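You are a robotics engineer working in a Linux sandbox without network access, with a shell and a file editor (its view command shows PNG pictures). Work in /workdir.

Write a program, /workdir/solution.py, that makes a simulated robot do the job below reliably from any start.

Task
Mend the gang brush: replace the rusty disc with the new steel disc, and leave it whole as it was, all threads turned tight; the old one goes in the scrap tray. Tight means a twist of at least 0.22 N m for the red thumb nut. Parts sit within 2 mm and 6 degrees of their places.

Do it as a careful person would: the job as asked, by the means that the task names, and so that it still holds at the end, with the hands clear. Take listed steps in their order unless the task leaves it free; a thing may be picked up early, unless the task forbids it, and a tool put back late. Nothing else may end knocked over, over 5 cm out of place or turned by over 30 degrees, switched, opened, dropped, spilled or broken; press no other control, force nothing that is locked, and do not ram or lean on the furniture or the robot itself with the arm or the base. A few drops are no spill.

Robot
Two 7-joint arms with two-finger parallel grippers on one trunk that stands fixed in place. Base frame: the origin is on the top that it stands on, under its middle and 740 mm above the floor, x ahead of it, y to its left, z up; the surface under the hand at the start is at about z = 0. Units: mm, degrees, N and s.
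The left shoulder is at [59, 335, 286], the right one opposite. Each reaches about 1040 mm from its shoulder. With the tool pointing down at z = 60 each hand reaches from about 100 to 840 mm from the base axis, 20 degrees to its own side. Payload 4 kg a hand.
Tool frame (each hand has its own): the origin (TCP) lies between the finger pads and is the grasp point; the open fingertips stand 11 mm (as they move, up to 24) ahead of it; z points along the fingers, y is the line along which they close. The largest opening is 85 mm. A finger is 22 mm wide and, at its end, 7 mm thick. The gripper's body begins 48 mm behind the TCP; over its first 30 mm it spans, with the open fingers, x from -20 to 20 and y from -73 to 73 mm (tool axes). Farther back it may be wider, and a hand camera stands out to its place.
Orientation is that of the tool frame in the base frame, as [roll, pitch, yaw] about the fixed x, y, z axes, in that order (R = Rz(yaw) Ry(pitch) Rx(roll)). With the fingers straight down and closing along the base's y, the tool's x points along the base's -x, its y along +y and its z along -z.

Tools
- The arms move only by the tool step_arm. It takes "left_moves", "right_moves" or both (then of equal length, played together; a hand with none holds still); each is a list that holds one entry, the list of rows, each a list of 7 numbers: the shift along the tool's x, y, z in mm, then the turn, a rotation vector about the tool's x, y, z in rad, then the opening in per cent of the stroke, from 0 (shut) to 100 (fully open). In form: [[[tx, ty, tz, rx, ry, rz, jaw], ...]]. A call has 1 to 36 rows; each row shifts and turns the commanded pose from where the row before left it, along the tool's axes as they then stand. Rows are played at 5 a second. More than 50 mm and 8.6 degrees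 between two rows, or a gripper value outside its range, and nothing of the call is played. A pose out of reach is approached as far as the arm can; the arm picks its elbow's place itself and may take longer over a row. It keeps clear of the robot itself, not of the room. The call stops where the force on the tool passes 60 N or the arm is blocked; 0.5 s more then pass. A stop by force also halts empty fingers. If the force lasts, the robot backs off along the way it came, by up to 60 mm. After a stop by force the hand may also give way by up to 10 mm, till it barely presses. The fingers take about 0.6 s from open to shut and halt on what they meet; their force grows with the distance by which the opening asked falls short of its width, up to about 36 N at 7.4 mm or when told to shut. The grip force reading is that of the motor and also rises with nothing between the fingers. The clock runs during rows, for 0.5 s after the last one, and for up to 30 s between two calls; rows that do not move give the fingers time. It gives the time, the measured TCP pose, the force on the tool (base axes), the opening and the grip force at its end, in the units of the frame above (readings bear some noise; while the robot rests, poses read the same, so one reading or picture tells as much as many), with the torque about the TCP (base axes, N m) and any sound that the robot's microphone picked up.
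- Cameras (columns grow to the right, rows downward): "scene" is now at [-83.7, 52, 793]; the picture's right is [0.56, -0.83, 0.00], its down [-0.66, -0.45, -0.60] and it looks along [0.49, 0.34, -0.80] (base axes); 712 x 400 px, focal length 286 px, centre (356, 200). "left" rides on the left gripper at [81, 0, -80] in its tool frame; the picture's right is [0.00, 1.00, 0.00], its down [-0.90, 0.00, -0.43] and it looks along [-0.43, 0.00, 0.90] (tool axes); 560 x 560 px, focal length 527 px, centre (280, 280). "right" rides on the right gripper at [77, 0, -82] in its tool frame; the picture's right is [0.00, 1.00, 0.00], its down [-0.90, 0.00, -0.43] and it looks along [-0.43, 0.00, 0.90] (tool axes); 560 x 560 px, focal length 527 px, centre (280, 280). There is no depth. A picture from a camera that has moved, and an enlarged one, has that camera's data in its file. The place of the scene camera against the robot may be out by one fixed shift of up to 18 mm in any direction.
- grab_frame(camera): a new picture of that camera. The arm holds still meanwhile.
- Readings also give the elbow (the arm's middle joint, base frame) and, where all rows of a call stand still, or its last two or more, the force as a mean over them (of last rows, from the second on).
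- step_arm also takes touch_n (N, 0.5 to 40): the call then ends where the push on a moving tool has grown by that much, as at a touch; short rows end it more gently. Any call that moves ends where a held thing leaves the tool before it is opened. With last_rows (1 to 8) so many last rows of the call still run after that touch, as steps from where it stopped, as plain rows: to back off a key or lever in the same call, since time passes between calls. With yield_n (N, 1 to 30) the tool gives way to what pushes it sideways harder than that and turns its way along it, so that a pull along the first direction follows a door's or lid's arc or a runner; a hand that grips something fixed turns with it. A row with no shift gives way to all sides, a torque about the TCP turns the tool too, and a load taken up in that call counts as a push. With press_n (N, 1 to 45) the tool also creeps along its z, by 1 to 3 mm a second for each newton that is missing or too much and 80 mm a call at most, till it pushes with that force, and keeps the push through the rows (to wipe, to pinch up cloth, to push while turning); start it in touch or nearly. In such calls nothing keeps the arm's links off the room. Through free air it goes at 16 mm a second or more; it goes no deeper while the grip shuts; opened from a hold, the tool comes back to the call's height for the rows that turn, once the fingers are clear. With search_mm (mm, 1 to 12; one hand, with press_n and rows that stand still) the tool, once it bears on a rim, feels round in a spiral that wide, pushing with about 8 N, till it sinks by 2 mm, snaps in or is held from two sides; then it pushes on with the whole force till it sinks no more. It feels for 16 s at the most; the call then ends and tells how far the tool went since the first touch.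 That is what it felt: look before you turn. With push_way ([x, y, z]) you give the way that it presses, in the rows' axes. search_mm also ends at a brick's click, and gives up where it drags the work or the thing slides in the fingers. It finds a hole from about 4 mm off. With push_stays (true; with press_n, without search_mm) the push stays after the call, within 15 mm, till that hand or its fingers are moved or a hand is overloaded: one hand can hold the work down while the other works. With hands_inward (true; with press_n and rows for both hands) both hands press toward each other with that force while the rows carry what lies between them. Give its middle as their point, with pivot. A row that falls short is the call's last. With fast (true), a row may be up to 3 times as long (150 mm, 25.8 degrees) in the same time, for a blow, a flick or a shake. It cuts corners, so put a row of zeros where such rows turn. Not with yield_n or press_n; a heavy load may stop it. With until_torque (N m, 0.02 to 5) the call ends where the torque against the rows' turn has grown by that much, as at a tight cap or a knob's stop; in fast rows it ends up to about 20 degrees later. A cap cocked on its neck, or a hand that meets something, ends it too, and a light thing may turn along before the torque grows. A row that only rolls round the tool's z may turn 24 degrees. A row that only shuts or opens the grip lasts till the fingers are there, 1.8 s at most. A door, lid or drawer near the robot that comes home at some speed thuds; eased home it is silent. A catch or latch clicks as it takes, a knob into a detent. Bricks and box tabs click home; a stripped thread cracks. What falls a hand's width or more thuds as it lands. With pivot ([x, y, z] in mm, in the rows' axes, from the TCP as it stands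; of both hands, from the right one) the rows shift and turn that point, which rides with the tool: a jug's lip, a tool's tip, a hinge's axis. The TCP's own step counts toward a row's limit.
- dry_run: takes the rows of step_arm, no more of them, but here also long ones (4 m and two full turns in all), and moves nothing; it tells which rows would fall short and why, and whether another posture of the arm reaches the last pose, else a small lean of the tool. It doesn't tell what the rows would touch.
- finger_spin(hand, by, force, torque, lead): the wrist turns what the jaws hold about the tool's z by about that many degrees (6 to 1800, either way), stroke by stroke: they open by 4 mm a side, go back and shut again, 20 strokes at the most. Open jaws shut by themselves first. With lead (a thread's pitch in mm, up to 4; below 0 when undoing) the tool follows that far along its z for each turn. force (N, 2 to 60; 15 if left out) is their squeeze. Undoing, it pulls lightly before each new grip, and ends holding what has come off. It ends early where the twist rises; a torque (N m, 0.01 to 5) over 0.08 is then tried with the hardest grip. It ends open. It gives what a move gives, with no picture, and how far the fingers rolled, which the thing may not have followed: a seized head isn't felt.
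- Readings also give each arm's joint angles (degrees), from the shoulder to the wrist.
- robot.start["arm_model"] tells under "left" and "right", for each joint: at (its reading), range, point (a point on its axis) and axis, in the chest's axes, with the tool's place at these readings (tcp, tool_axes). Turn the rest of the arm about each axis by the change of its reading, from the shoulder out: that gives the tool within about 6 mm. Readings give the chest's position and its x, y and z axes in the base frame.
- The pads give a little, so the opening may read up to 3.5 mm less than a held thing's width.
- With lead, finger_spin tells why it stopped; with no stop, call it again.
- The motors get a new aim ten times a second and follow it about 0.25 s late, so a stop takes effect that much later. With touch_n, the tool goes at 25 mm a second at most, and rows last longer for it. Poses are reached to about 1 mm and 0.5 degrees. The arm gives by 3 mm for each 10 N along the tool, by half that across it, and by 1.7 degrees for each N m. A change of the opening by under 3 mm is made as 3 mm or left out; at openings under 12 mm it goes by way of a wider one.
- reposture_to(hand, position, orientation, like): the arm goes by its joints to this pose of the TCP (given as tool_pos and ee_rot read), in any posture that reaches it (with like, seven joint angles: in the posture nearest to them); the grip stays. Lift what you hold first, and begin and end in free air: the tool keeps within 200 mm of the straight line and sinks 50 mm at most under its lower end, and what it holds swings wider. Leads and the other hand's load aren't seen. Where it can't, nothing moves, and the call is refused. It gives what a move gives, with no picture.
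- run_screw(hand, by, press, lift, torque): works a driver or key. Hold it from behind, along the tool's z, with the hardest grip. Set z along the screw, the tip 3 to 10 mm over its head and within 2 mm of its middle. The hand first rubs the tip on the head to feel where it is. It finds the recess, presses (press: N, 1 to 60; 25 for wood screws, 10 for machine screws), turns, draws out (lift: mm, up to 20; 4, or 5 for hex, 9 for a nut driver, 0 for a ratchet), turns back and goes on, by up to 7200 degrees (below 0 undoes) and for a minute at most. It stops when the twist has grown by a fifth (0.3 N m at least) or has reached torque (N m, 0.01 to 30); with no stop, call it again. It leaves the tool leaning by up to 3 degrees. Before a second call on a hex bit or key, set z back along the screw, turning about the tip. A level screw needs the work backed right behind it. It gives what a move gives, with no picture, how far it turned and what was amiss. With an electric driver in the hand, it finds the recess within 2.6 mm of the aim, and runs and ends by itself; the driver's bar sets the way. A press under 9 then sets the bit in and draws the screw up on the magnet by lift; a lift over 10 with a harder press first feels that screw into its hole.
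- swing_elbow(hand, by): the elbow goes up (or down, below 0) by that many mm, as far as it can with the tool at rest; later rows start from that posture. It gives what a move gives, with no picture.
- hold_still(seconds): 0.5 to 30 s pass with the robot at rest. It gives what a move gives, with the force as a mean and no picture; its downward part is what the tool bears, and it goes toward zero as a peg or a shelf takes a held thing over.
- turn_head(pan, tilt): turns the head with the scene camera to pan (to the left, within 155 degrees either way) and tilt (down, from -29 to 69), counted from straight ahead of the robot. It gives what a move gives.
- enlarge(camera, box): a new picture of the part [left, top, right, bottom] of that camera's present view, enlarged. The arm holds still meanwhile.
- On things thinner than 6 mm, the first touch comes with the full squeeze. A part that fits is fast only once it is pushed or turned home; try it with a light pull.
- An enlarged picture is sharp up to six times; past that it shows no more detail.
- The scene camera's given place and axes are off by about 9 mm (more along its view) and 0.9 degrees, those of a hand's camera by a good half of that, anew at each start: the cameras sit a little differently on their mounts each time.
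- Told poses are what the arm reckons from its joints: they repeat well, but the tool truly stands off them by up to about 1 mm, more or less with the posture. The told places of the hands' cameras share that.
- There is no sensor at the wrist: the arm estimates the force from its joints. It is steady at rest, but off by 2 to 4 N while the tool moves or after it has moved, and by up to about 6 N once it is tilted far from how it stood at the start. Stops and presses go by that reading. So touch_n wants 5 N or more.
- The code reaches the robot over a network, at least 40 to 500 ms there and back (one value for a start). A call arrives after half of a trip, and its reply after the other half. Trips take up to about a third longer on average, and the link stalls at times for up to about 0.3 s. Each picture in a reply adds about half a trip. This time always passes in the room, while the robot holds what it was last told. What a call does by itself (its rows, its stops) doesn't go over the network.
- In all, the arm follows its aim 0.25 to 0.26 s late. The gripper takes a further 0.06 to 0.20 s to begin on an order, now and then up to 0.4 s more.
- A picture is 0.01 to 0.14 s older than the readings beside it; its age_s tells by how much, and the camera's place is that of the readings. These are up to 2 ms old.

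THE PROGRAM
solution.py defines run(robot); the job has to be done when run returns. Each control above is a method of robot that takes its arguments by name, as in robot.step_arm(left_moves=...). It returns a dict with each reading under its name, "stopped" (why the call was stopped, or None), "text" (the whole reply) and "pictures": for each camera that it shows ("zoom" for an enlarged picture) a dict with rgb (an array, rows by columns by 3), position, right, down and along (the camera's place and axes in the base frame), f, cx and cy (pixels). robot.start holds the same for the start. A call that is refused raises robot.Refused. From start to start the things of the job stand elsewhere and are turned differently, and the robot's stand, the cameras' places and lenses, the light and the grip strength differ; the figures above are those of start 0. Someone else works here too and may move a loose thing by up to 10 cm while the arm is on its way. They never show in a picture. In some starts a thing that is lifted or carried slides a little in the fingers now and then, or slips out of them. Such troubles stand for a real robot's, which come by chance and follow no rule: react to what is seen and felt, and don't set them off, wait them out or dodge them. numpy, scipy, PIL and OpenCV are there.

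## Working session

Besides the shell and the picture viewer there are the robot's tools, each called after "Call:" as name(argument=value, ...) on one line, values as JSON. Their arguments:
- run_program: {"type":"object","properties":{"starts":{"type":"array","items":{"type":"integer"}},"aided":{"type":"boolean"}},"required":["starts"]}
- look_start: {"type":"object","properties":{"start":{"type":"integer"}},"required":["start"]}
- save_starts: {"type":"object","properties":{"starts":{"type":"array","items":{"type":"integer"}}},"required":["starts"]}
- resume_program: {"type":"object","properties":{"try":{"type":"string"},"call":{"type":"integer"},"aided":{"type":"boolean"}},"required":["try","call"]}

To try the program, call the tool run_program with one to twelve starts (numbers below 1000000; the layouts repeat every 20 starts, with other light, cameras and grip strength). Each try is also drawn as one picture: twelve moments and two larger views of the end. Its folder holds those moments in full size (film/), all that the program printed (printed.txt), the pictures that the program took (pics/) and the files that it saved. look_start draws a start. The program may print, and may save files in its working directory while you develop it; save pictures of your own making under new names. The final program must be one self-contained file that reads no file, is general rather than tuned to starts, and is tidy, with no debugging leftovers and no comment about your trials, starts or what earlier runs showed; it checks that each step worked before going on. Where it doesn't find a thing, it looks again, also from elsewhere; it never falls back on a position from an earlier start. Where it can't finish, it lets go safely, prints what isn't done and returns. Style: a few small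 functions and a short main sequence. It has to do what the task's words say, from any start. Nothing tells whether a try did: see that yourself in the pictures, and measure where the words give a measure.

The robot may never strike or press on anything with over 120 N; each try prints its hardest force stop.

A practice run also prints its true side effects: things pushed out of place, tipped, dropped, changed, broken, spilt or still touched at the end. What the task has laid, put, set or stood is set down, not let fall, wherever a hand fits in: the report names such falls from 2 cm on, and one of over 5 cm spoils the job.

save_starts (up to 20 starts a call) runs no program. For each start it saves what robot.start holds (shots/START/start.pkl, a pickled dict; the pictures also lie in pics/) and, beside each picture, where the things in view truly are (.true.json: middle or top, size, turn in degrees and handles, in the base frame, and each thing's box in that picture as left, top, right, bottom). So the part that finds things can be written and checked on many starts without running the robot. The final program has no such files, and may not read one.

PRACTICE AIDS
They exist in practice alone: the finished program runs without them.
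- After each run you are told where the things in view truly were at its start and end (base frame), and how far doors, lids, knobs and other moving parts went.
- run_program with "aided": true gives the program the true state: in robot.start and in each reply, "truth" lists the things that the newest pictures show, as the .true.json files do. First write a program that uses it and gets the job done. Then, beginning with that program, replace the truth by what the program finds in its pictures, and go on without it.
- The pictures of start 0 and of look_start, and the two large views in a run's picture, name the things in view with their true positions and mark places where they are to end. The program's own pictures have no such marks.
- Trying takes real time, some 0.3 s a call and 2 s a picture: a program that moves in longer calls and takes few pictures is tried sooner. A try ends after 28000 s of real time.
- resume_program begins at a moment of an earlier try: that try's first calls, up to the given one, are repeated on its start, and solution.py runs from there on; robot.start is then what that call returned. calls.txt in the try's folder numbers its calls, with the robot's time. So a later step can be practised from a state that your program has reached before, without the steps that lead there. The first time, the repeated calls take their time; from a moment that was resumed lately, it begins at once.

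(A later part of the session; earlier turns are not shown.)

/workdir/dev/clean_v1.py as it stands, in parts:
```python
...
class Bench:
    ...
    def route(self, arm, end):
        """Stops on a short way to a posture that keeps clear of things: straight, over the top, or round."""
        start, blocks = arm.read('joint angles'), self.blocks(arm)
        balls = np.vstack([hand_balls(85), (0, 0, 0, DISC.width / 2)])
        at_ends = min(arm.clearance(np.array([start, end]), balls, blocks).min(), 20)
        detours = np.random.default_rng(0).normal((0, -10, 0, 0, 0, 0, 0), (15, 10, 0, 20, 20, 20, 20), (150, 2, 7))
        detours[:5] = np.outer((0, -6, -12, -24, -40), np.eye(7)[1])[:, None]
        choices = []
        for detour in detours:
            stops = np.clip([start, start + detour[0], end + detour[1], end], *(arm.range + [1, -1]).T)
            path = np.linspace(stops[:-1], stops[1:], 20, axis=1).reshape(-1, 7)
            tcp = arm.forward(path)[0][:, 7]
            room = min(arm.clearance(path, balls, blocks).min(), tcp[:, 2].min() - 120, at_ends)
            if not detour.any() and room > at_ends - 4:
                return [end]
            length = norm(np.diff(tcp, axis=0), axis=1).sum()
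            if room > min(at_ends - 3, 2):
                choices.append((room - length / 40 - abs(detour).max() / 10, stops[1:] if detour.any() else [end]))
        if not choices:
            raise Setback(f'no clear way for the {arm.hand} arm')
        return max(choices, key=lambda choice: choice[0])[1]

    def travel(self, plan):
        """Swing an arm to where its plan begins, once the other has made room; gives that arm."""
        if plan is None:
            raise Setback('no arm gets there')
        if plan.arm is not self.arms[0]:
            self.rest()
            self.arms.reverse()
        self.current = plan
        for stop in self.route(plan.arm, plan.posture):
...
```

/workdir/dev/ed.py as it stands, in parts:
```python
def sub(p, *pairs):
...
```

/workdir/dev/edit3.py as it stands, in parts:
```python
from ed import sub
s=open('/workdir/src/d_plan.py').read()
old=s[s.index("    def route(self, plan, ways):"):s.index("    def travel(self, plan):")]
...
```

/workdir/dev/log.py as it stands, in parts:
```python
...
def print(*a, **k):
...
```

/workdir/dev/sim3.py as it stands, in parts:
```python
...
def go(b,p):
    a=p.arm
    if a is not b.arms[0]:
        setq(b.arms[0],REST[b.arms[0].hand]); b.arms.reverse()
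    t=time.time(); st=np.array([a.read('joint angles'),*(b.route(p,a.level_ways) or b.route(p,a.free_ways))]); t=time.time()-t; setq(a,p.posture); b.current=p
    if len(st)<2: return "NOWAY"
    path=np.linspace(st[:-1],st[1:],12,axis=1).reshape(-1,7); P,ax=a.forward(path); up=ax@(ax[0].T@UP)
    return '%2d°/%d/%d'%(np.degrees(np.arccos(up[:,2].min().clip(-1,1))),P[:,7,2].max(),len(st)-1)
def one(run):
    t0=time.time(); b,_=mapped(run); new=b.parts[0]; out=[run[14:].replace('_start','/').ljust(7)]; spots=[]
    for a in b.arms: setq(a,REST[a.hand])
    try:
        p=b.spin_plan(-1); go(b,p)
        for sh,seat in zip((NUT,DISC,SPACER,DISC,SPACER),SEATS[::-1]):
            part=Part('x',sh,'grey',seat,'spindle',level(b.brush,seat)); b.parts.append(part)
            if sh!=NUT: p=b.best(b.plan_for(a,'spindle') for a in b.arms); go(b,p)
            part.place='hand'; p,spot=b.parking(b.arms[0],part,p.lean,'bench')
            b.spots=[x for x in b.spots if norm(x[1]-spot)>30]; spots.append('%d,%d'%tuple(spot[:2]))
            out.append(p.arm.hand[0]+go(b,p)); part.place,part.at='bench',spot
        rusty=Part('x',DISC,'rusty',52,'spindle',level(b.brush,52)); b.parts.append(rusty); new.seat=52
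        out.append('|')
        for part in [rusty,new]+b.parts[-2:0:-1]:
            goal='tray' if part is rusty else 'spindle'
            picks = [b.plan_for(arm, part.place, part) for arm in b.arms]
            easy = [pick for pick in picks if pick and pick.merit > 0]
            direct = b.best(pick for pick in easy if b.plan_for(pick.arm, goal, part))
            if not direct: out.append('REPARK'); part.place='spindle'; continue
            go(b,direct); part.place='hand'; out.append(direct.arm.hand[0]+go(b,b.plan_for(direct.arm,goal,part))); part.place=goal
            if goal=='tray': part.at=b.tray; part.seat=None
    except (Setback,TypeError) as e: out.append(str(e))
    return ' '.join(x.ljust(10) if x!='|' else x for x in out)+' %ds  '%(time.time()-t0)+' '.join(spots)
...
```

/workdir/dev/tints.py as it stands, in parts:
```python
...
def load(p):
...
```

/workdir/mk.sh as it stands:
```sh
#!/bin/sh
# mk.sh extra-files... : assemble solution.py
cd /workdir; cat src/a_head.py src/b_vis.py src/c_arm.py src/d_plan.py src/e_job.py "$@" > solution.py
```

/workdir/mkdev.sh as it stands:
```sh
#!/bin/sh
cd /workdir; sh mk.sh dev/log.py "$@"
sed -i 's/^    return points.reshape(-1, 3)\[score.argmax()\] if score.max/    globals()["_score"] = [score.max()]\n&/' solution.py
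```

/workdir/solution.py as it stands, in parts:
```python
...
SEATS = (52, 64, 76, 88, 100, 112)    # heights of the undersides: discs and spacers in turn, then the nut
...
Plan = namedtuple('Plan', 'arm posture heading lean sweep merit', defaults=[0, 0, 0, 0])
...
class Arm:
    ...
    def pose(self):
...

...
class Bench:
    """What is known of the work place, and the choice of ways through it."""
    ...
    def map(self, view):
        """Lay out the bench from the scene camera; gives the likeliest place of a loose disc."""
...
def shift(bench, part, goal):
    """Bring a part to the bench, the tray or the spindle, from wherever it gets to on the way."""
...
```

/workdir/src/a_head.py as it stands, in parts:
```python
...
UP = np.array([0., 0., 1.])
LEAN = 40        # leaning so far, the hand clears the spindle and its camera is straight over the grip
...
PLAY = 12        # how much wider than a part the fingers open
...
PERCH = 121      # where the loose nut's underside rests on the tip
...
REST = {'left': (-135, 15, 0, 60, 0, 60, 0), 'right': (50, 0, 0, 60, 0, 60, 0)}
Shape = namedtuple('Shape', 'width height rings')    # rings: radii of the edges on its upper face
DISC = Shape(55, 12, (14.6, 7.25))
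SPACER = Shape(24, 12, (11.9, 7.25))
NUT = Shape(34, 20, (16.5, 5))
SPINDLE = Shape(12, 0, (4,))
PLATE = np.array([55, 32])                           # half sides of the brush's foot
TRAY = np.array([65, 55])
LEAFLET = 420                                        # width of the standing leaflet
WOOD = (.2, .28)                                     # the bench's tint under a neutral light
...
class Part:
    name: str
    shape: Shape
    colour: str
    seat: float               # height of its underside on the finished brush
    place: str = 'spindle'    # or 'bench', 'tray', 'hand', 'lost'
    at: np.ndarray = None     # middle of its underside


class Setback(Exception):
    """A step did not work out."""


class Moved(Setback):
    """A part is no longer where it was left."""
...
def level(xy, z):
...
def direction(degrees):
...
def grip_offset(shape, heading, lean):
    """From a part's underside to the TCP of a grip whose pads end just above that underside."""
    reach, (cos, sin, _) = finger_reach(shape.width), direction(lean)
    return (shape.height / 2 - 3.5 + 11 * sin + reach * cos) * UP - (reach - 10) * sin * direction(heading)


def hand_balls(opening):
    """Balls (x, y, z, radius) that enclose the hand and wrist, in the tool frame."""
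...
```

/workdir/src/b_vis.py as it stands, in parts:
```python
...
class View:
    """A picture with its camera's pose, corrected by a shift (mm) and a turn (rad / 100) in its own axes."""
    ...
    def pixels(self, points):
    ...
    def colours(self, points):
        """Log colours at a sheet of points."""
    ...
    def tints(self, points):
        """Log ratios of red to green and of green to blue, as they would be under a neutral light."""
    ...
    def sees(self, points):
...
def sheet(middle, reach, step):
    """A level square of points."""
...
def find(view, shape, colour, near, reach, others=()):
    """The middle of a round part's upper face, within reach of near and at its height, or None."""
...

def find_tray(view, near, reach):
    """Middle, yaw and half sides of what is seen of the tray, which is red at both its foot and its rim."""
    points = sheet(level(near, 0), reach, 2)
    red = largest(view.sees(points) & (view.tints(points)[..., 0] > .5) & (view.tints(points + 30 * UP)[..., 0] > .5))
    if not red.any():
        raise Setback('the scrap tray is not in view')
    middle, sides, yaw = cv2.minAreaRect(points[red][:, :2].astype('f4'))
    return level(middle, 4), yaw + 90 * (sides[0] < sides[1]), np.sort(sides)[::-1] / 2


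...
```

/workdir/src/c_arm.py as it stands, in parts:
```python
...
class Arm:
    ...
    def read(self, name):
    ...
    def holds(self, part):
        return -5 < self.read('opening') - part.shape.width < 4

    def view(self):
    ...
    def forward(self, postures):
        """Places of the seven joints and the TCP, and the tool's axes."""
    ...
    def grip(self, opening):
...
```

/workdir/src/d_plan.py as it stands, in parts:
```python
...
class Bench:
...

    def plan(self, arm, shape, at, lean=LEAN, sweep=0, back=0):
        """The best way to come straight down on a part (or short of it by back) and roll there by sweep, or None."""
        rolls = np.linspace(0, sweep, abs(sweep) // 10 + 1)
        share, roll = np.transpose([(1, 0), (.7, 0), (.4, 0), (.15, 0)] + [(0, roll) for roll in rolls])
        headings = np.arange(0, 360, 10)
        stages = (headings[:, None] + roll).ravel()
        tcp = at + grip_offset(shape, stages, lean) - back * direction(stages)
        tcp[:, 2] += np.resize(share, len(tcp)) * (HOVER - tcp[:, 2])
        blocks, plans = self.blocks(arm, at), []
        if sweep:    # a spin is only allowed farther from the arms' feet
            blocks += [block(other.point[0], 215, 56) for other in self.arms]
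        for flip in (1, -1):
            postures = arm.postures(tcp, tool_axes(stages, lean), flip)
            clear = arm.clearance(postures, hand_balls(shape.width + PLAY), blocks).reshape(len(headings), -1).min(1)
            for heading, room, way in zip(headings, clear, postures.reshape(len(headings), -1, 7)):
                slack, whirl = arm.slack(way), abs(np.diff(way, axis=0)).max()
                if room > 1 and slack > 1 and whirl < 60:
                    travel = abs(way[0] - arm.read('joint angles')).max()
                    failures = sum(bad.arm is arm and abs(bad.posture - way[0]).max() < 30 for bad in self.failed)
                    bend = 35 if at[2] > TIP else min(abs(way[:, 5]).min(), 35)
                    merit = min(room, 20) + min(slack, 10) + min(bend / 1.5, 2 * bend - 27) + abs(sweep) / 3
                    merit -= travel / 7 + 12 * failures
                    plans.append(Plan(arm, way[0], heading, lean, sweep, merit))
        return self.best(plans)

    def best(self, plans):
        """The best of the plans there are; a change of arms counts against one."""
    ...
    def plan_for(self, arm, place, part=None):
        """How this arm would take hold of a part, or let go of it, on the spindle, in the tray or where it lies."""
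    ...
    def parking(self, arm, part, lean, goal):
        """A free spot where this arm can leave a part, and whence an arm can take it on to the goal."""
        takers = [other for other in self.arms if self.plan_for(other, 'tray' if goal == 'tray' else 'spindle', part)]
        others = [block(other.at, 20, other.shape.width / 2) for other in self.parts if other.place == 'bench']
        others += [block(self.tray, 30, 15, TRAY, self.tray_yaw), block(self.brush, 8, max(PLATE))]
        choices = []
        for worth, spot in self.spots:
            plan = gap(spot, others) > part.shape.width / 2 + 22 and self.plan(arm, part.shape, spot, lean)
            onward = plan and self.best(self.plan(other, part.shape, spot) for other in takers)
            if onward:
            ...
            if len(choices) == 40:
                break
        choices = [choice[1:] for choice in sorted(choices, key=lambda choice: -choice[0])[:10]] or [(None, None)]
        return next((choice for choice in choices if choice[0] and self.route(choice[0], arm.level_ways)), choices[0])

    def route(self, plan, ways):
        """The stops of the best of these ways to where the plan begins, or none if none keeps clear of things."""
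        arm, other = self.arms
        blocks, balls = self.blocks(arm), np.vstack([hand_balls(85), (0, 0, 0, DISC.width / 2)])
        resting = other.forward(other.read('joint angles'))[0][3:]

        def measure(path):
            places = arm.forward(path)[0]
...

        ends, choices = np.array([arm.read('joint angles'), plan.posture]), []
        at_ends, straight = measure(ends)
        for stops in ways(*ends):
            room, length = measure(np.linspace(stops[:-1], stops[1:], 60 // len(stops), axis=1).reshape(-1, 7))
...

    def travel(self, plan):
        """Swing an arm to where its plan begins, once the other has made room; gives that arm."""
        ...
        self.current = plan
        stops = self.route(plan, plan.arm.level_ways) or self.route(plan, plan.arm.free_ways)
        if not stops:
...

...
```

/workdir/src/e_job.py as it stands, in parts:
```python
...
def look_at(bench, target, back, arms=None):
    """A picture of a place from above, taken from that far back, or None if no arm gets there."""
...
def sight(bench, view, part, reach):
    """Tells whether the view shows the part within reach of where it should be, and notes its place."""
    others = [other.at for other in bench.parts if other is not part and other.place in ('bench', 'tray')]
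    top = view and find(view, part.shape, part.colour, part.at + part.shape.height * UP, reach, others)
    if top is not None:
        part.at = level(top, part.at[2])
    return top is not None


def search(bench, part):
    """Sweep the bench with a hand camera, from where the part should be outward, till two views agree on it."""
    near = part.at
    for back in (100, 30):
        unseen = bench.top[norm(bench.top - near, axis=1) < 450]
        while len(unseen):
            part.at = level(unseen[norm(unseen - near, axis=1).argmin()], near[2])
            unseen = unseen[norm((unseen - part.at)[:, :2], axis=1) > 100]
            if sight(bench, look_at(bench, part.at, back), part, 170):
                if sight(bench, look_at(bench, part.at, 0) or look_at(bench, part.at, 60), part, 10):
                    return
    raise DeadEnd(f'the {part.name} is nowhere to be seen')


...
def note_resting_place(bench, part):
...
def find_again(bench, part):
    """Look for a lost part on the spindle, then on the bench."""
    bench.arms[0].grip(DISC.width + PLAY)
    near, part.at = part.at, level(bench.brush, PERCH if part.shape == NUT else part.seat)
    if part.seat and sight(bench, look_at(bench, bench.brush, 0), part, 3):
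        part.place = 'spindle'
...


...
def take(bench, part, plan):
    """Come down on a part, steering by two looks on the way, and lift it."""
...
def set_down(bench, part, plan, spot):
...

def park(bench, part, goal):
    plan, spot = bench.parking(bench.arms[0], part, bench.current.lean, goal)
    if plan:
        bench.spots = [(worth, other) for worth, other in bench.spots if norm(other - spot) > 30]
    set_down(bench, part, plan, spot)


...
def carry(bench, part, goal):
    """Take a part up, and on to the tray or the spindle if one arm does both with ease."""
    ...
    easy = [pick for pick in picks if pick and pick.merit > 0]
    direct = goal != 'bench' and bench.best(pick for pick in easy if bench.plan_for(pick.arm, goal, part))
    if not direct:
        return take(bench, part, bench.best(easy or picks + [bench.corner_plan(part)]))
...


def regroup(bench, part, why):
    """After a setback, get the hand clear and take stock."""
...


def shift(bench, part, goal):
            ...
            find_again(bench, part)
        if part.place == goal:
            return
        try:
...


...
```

```bash
cd /workdir/dev && cat > edit4.py <<'EOF'
from ed import sub
sub('src/a_head.py',
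("""SPINDLE = Shape(12, 0, (4,))
""","""SPINDLE = Shape(12, 0, (4,))
ON_RIM = {NUT: Shape(40, 17, ()), SPACER: Shape(27, 12, ())}    # lying so: corner to corner, and up to the axis
"""),
("""    at: np.ndarray = None     # middle of its underside
""","""    at: np.ndarray = None     # middle of its underside
    on_rim: bool = False
    upside_down: bool = False

    @property
    def shape(self):
        return ON_RIM[self.kind] if self.on_rim else self.kind
"""),
("""    shape: Shape
    colour: str""","""    kind: Shape
    colour: str"""),
("3.5 + 11 * sin + reach","3.5 + 11 * abs(sin) + reach"))
sub('src/b_vis.py',
("""def find_tray(view""",'''def find_on_rim(view, part, reach):
    """Middle, yaw and sides of the outline of a nut or spacer that lies on its rim, or None."""
    near, width = part.at + part.shape.height * UP, part.kind.width
    points = sheet(near, reach + width, 1)
    if part.kind == NUT:
        alike = view.tints(points)[..., 0] > .5
    else:
        alike = view.colours(points).mean(2) < np.log(.5 * np.median(view.rgb.max(2)))
    labels = ndimage.label(ndimage.binary_opening(alike & view.sees(points), iterations=2))[0]
    wood = norm(view.tints(points) - WOOD, axis=2) < .12
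    for label in np.flatnonzero(abs(np.bincount(labels.ravel()) / (width * part.kind.height) - 1.3) < .6):
        middle, sides, yaw = cv2.minAreaRect(points[labels == label][:, :2].astype('f4'))
        around = abs(norm(points[..., :2] - middle, axis=2) - width) < 2
        if norm(middle - near[:2]) < reach and abs(max(sides) - width - 3) < 7 and wood[around].mean() > .4:
            return level(middle, near[2]), yaw + 90 * (sides[0] > sides[1]), sorted(sides)


def neck_ahead(view, middle, axis):
    """Tells whether the nut's dark neck, which is next to its foot, lies that way from its middle."""
    across = np.cross(view.at - middle, axis)
    turns = Rotation.from_rotvec(np.outer(range(50, 131, 5), axis), degrees=True)
    rim = middle + turns.apply(across / norm(across) * (NUT.width / 2 - 1))
    light = view.colours(rim + np.multiply.outer((5, -5), axis)[:, None]).mean((1, 2))
    return light[0] < light[1]


def find_tray(view'''))
sub('src/c_arm.py',("""        return -5 < self.read('opening') - part.shape.width < 4
""","""        least = part.kind.height if part.on_rim else part.kind.width
        return least - 5 < self.read('opening') < part.shape.width + 4
"""))
s=open('/workdir/src/d_plan.py').read()
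sub('src/d_plan.py',
("lean=LEAN, sweep=0, back=0):","lean=LEAN, sweep=0, back=0, headings=range(0, 360, 10)):"),
("""        headings = np.arange(0, 360, 10)
        stages = (headings[:, None] + roll).ravel()
""","""        stages = np.add.outer(headings, roll).ravel()
"""),
("""        takers = [other for other in self.arms if self.plan_for(other, 'tray' if goal == 'tray' else 'spindle', part)]
""","""        takers = [other for other in self.arms if self.plan_for(other, 'tray' if goal == 'tray' else 'spindle', part)]
        again = 0 if part.on_rim or part.upside_down else LEAN
"""),
("self.best(self.plan(other, part.shape, spot) for other in takers)","self.best(self.plan(other, part.shape, spot, again) for other in takers)"),
("""        choices = [choice[1:] for choice in sorted(choices, key=lambda choice: -choice[0])[:10]] or [(None, None)]
        return next((choice for choice in choices if choice[0] and self.route(choice[0], arm.level_ways)), choices[0])

    def route(self, plan, ways):
        \"\"\"The stops of the best of these ways to where the plan begins, or none if none keeps clear of things.\"\"\"
        arm, other = self.arms
        blocks, balls = self.blocks(arm), np.vstack([hand_balls(85), (0, 0, 0, DISC.width / 2)])
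        resting = other.forward(other.read('joint angles'))[0][3:]
""","""        if not choices:
            raise Setback('there is no room to put it down')
        choices = [choice[1:] for choice in sorted(choices, key=lambda choice: -choice[0])[:10]]
        ends = [np.array([arm.read('joint angles'), plan.posture]) for plan, _ in choices]
        return next((choice for choice, way in zip(choices, ends) if self.clear(arm, way, arm.level_ways)), choices[0])

    def clear(self, arm, ends, ways):
        \"\"\"The stops of the best of the ways between two postures; none if none keeps clear of things.\"\"\"
        blocks, balls = self.blocks(arm), np.vstack([hand_balls(85), (0, 0, 0, DISC.width / 2)])
        other = self.arms[arm is self.arms[0]]
        resting = other.forward(np.array(REST[other.hand]))[0][3:]
"""),
("""        ends, choices = np.array([arm.read('joint angles'), plan.posture]), []
        at_ends, straight = measure(ends)
""","""        (at_ends, straight), choices = measure(ends), []
"""),
("""    def travel(self, plan):""",'''    def route(self, start, plan):
        """Stops from a posture to where a plan begins, on a level way if there is one."""
        arm, ends = plan.arm, np.array([start, plan.posture])
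        return self.clear(arm, ends, arm.level_ways) or self.clear(arm, ends, arm.free_ways)

    def travel(self, plan):'''),
("stops = self.route(plan, plan.arm.level_ways) or self.route(plan, plan.arm.free_ways)","stops = self.route(plan.arm.read('joint angles'), plan)"))
sub('src/e_job.py',
("""    others = [other.at for other in bench.parts if other is not part and other.place in ('bench', 'tray')]
    top = view and find(view, part.shape, part.colour, part.at + part.shape.height * UP, reach, others)
""","""    others = [other.at for other in bench.parts if other is not part and other.place in ('bench', 'tray')]
    if view and part.on_rim:
        top, *_ = find_on_rim(view, part, reach) or [None]
    else:
        top = view and find(view, part.shape, part.colour, part.at + part.shape.height * UP, reach, others)
"""),
("""            if sight(bench, look_at(bench, part.at, back), part, 170):
                if sight(bench, look_at(bench, part.at, 0) or look_at(bench, part.at, 60), part, 10):
                    return
""","""            view = look_at(bench, part.at, back)
            for part.on_rim in (False, True) if part.place == 'lost' and part.kind in ON_RIM else (False,):
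                if sight(bench, view, part, 170):
                    if sight(bench, look_at(bench, part.at, 0) or look_at(bench, part.at, 60), part, 10):
                        return
"""),
("""    \"\"\"Look for a lost part on the spindle, then on the bench.\"\"\"
    bench.arms[0].grip(DISC.width + PLAY)
    near, part.at = part.at, level(bench.brush, PERCH if part.shape == NUT else part.seat)
""","""    \"\"\"Look for a lost part on the spindle, then on the bench, and see how it lies.\"\"\"
    bench.arms[0].grip(DISC.width + PLAY)
    part.on_rim = part.upside_down = False
    near, part.at = part.at, level(bench.brush, PERCH if part.kind == NUT else part.seat)
"""),
("""    search(bench, part)
    note_resting_place(bench, part)
""","""    search(bench, part)
    note_resting_place(bench, part)
    if part.shape == NUT:
        view = look_at(bench, part.at, 170) or look_at(bench, part.at, 130)
        part.upside_down = sight(bench, view, part, 10) and neck_ahead(view, part.at + NUT.height / 2 * UP, UP)
"""),
("""def park(bench, part, goal):
    plan, spot = bench.parking(bench.arms[0], part, bench.current.lean, goal)
    if plan:
        bench.spots = [(worth, other) for worth, other in bench.spots if norm(other - spot) > 30]
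    set_down(bench, part, plan, spot)
""",'''def park(bench, part, goal, lean):
    plan, spot = bench.parking(bench.arms[0], part, lean, goal)
    bench.spots = [(worth, other) for worth, other in bench.spots if norm(other - spot) > 30]
    set_down(bench, part, plan, spot)
'''),
("park(bench, part, goal)\n            elif part.place == 'spindle' and part.shape == NUT:","park(bench, part, goal, bench.current.lean)\n            elif part.on_rim or part.upside_down:\n                turn_over(bench, part)\n            elif part.place == 'spindle' and part.kind == NUT:"),
("        if part.place == goal:\n","        if part.place == goal and not (part.on_rim or part.upside_down):\n"),
("""    direct = goal != 'bench' and bench.best(pick for pick in easy if bench.plan_for(pick.arm, goal, part))
""","""    legs = [(pick, bench.plan_for(pick.arm, goal, part)) for pick in easy if goal != 'bench']
    direct = bench.best(pick for pick, onward in legs if onward and bench.route(pick.posture, onward))
"""),
("""def regroup(bench, part, why):""",'''def turn_over(bench, part):
    """Tip a part from its rim onto its foot, or from its head onto its rim; from a corner it is fetched first."""
    lean, headings = -25, range(0, 360, 10)
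    if part.on_rim:
        lean, headings, view = 0, (), look_at(bench, part.at, 0)
        if outline := view and find_on_rim(view, part, 10):
            middle, yaw, _ = outline
            headings = (yaw + 180 * neck_ahead(view, middle, direction(yaw)),) if part.kind == NUT else (yaw, yaw + 180)
    plan = headings and bench.best(bench.plan(arm, part.shape, part.at, lean, headings=headings) for arm in bench.arms)
    if not plan:
        return carry(bench, part, 'bench')
    take(bench, part, plan)
    park(bench, part, 'bench', 55)
    part.place = 'lost'


def regroup(bench, part, why):'''))
EOF
python3 edit4.py; sh ../mk.sh; sed -i 's/(b.route(p,a.level_ways) or b.route(p,a.free_ways))/b.route(a.read("joint angles"),p)/; s/direct = b.best(pick for pick in easy if b.plan_for(pick.arm, goal, part))/direct = b.best(pick for pick in easy if b.plan_for(pick.arm, goal, part) and b.route(pick.posture,b.plan_for(pick.arm, goal, part)))/' sim3.py
cat > rim.py <<'EOF'
from tints import *
import pickle
run='/workdir/runs/030_start111'
for p in sorted(glob.glob(run+'/pics/*_*.png')):
    n=int(os.path.basename(p)[:3])
    if n<497 or 'scene' in p: continue
    v=View(load(p)); part=Part('nut',NUT,'red',112,'lost',np.array([280,170,0.]),True)
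    r=find_on_rim(v,part,170)
    if r or v.sees(np.array([301,161,17.])): print(n,v.at.round(),v.pixels(np.array([301,161,17.])).round(),r and (r[0].round(1),round(r[1]),np.round(r[2],1),neck_ahead(v,r[0],direction(r[1]))))
EOF
python3 rim.py; python3 sim3.py 0 17
```

```text
502 [ 159.00  104.00  291.00] [ 450.00  192.00] (array([ 296.80,  151.90,   17.00]), 104, array([ 21.30,  38.30]), np.True_)
506 [ 174.00  134.00  292.00] [ 521.00  552.00] None
515 [ 240.00  176.00  291.00] [ 158.00  452.00] (array([ 300.80,  160.50,   17.00]), 99, array([ 22.70,  35.20]), np.True_)
517 [ 344.00  304.00  291.00] [ 264.00  148.00] (array([ 298.10,  159.00,   17.00]), 6, array([ 34.90,  35.80]), np.True_)
519 [ 324.00  203.00  291.00] [ 291.00  323.00] (array([ 299.00,  160.40,   17.00]), 101, array([ 23.50,  34.30]), np.True_)
524 [ 341.00  396.00  291.00] [ 142.00   37.00] None
541 [175.00 -25.00 291.00] [ 58.00  97.00] (array([ 290.80,  153.70,   17.00]), 104, array([ 35.40,  38.30]), np.True_)
549 [ 290.00  147.00  291.00] [ 249.00  398.00] (array([ 290.20,  160.90,   17.00]), 99, array([ 21.70,  33.90]), np.True_)
561 [ 315.00  195.00  290.00] [ 337.00  469.00] (array([ 291.60,  154.90,   17.00]), 101, array([ 23.10,  34.10]), np.True_)
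569 [ 270.00   12.00  291.00] [  15.00  306.00] (array([ 291.90,  152.60,   17.00]), 107, array([ 26.60,  34.90]), np.False_)
573 [ 303.00  279.00  291.00] [ 497.00  548.00] None
592 [ 413.00  214.00  290.00] [ 511.00  525.00] None
669 [ 224.00  215.00  291.00] [  95.00  396.00] None
679 [ 329.00  233.00  290.00] [ 233.00  276.00] (array([ 299.30,  160.40,   17.00]), 101, array([ 26.90,  34.50]), np.True_)
681 [ 295.00  139.00  291.00] [ 275.00  464.00] (array([ 299.40,  163.30,   17.00]), 101, array([ 22.00,  33.90]), np.True_)
688 [ 310.00  333.00  291.00] [  96.00  167.00] (array([ 298.70,  159.30,   17.00]), 9, array([ 34.40,  39.10]), np.True_)
698 [ 241.00    0.00  291.00] [  45.00  206.00] (array([ 303.00,  164.00,   17.00]), 180, array([ 34.00,  38.00]), np.True_)
706 [ 99.00 -18.00 290.00] [ 492.00   18.00] (array([ 303.40,  156.90,   17.00]), 70, array([ 32.80,  39.60]), np.True_)
712 [ 400.00  257.00  290.00] [ 516.00  304.00] (array([ 297.10,  159.50,   17.00]), 108, array([ 26.90,  38.60]), np.True_)
728 [ 413.00  349.00  291.00] [ 159.00   63.00] (array([ 297.00,  159.00,   17.00]), 180, array([ 36.00,  42.00]), np.False_)
736 [ 291.00  432.00  291.00] [ 556.00   48.00] None
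027/100    l 0°/211/5 l 0°/180/2 l 0°/190/5 l 0°/190/5 l 0°/180/2 | l 0°/179/1 l 0°/180/1 l 0°/180/2 l 0°/190/5 l 0°/190/5 l 0°/180/2 r67°/439/3 40s  250,-110 130,230 30,190 -50,170 190,250
028/117    l 0°/187/1 l80°/448/3 l 0°/180/2 l64°/387/3 lNOWAY     | l 0°/180/2 l70°/245/3 l47°/342/3 l49°/499/3 l 0°/180/2 l55°/259/3 l 1°/180/1 47s  430,410 170,170 490,450 150,250 210,90
```

```bash
cd /workdir && grep -n ' 879.6 ' runs/030_start111/calls.txt; grep -n 'find 34 red' runs/030_start111/log.txt | head -4; cp -r runs/030_start111/pics/012_scene.* /tmp/; cat > dev/res1.py <<'EOF'


import pickle, json
from PIL import Image
def _load(p):
    j=json.load(open(p[:-4]+'.json')); j=j.get('camera',j) if isinstance(j.get('camera'),dict) else j
    j['rgb']=np.array(Image.open(p).convert('RGB'))
    for k in ('position','right','down','along'): j[k]=np.array(j[k])
    return j
def _bench(robot, start, scene, brush):
    now = robot.start; robot.start = pickle.load(open(f'/workdir/shots/{start}/start.pkl', 'rb'))
    bench = Bench(robot)
    for arm in bench.arms:
        arm.reply = now; arm.aim = arm.pose(); arm.opening = float(arm.read('opening'))
    v = View(_load(scene)); bench.map(v); v.at += level(brush - bench.brush, 0); bench.map(v)
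    bench.brush, bench.plate_yaw, bench.tray, bench.tray_yaw = brush, 45, brush + [106, 177, 4], 45
    return bench
def _run(robot):
    bench = _bench(robot, 111, '/workdir/runs/030_start111/pics/012_scene.png', np.array([218.7, 318.4, 0]))
    nut = Part('nut', NUT, 'red', SEATS[-1], 'lost', np.array([280, 180, 0.])); bench.parts = [nut]
    bench.current = Plan(bench.arms[0], None, 0, 40)
    try:
        shift(bench, nut, 'bench')
        print('righted', nut)
    except (Setback, DeadEnd) as why:
        print('Not done', why, nut)
EOF
sh mkdev.sh dev/res1.py; sed -i 's/> 2400/> 900/' solution.py
```

```text
442:442 879.6 s step_arm
12:      find 34 red [210. 310. 132.] 170 -> [9.  6.3] 0.76
15:      find 34 red [219.  316.3 132. ] 10 -> [-1.   0.2] 0.90
19:      find 34 red [218.1 316.6 132. ] 10 -> [ 0.5 -0.5] 0.77
203:      find 34 red [190. 190.  20.] 25 -> [ 1.8 -1.4] 0.81
```

Call:
save_starts(starts=[111])

```text
shots/111: start.pkl, pics/000_scene.true.json, pics/000_right.true.json, pics/000_left.true.json
```

Call:
resume_program(try="030_start111", call=442, aided=true)

```text
start 111: the program ran to its end; ended at 1398 s after 341 calls; force stops 0; side effects: none; picture: runs/032_start111/film.png
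truly, at the start (base frame, mm): steel disc middle [117.0, 142.0, 6.0], turned 110.0 degrees; brass disc middle [219.0, 318.0, 82.0], turned -135.0 degrees; steel disc middle [219.0, 318.0, 106.0], turned -135.0 degrees; red thumb nut middle [219.0, 318.0, 122.0], turned -135.0 degrees; rusty disc middle [219.0, 318.0, 58.0], turned -135.0 degrees; scrap top [325.0, 495.0, 4.0], turned -135.0 degrees; leaflet middle [448.0, 150.0, 133.0], turned -134.0 degrees; scrap tray middle [325.0, 495.0, 15.0], turned -135.0 degrees; seal carton middle [509.0, 679.0, 10.0], turned -51.0 degrees; brass impeller middle [594.0, 594.0, 9.0], turned -135.0 degrees
truly, at the end (base frame, mm): black spacer middle [29.0, 130.0, 6.0], turned -70.0 degrees; red thumb nut middle [48.0, 193.0, 17.0], turned -105.0 degrees; rusty disc middle [324.0, 496.0, 10.0], turned 165.0 degrees; scrap top [325.0, 495.0, 4.0], turned -135.0 degrees; leaflet middle [448.0, 150.0, 133.0], turned -134.0 degrees
truly, parts that move: brown mailer right inner wall turns from 90 (shut) to 0 (open) degrees: 0 at the start, 0 to 0 on the way, 0 at the end; brown mailer right wall top turns from 90 (shut) to 0 (open) degrees: 0 at the start, 0 to 0 on the way, 0 at the end
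nut: it is not where it was put
nut: stopped (right hand): the held thing left the tool; the commanded pose is now the measured one
nut: it is not where it was put
nut: reposture_to was refused: it found no way there; nothing moved
nut: reposture_to was refused: it found no way there; nothing moved
nut: reposture_to was refused: it found no way there; nothing moved
nut: reposture_to was refused: it found no way there; nothing moved
nut: reposture_to was refused: it found no way there; nothing moved
nut: reposture_to was refused: it found no way there; nothing moved
nut: reposture_to was refused: it found no way there; nothing moved
nut: reposture_to was refused: it found no way there; nothing moved
nut: reposture_to was refused: it found no way there; nothing moved
nut: reposture_to was refused: it found no way there; nothing moved
nut: reposture_to was refused: it found no way there; nothing moved
nut: reposture_to was refused: it found no way there; nothing moved
nut: reposture_to was refused: it found no way there; nothing moved
nut: reposture_to was refused: it found no way there; nothing moved
nut: reposture_to was refused: it found no way there; nothing moved
nut: reposture_to was refused: it found no way there; nothing moved
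nut: reposture_to was refused: it found no way there; nothing moved
nut: reposture_to was refused: it found no way there; nothing moved
nut: reposture_to was refused: it found no way there; nothing moved
nut: reposture_to was refused: it found no way there; nothing moved
nut: reposture_to was refused: it found no way there; nothing moved
Not done the nut did not get to the bench Part(name='nut', kind=Shape(width=34, height=20, rings=(16.5, 5)), colour='red', seat=112, place='bench', at=array([ 49.9, 191.5,   0. ]), on_rim=True, upside_down=False)
```

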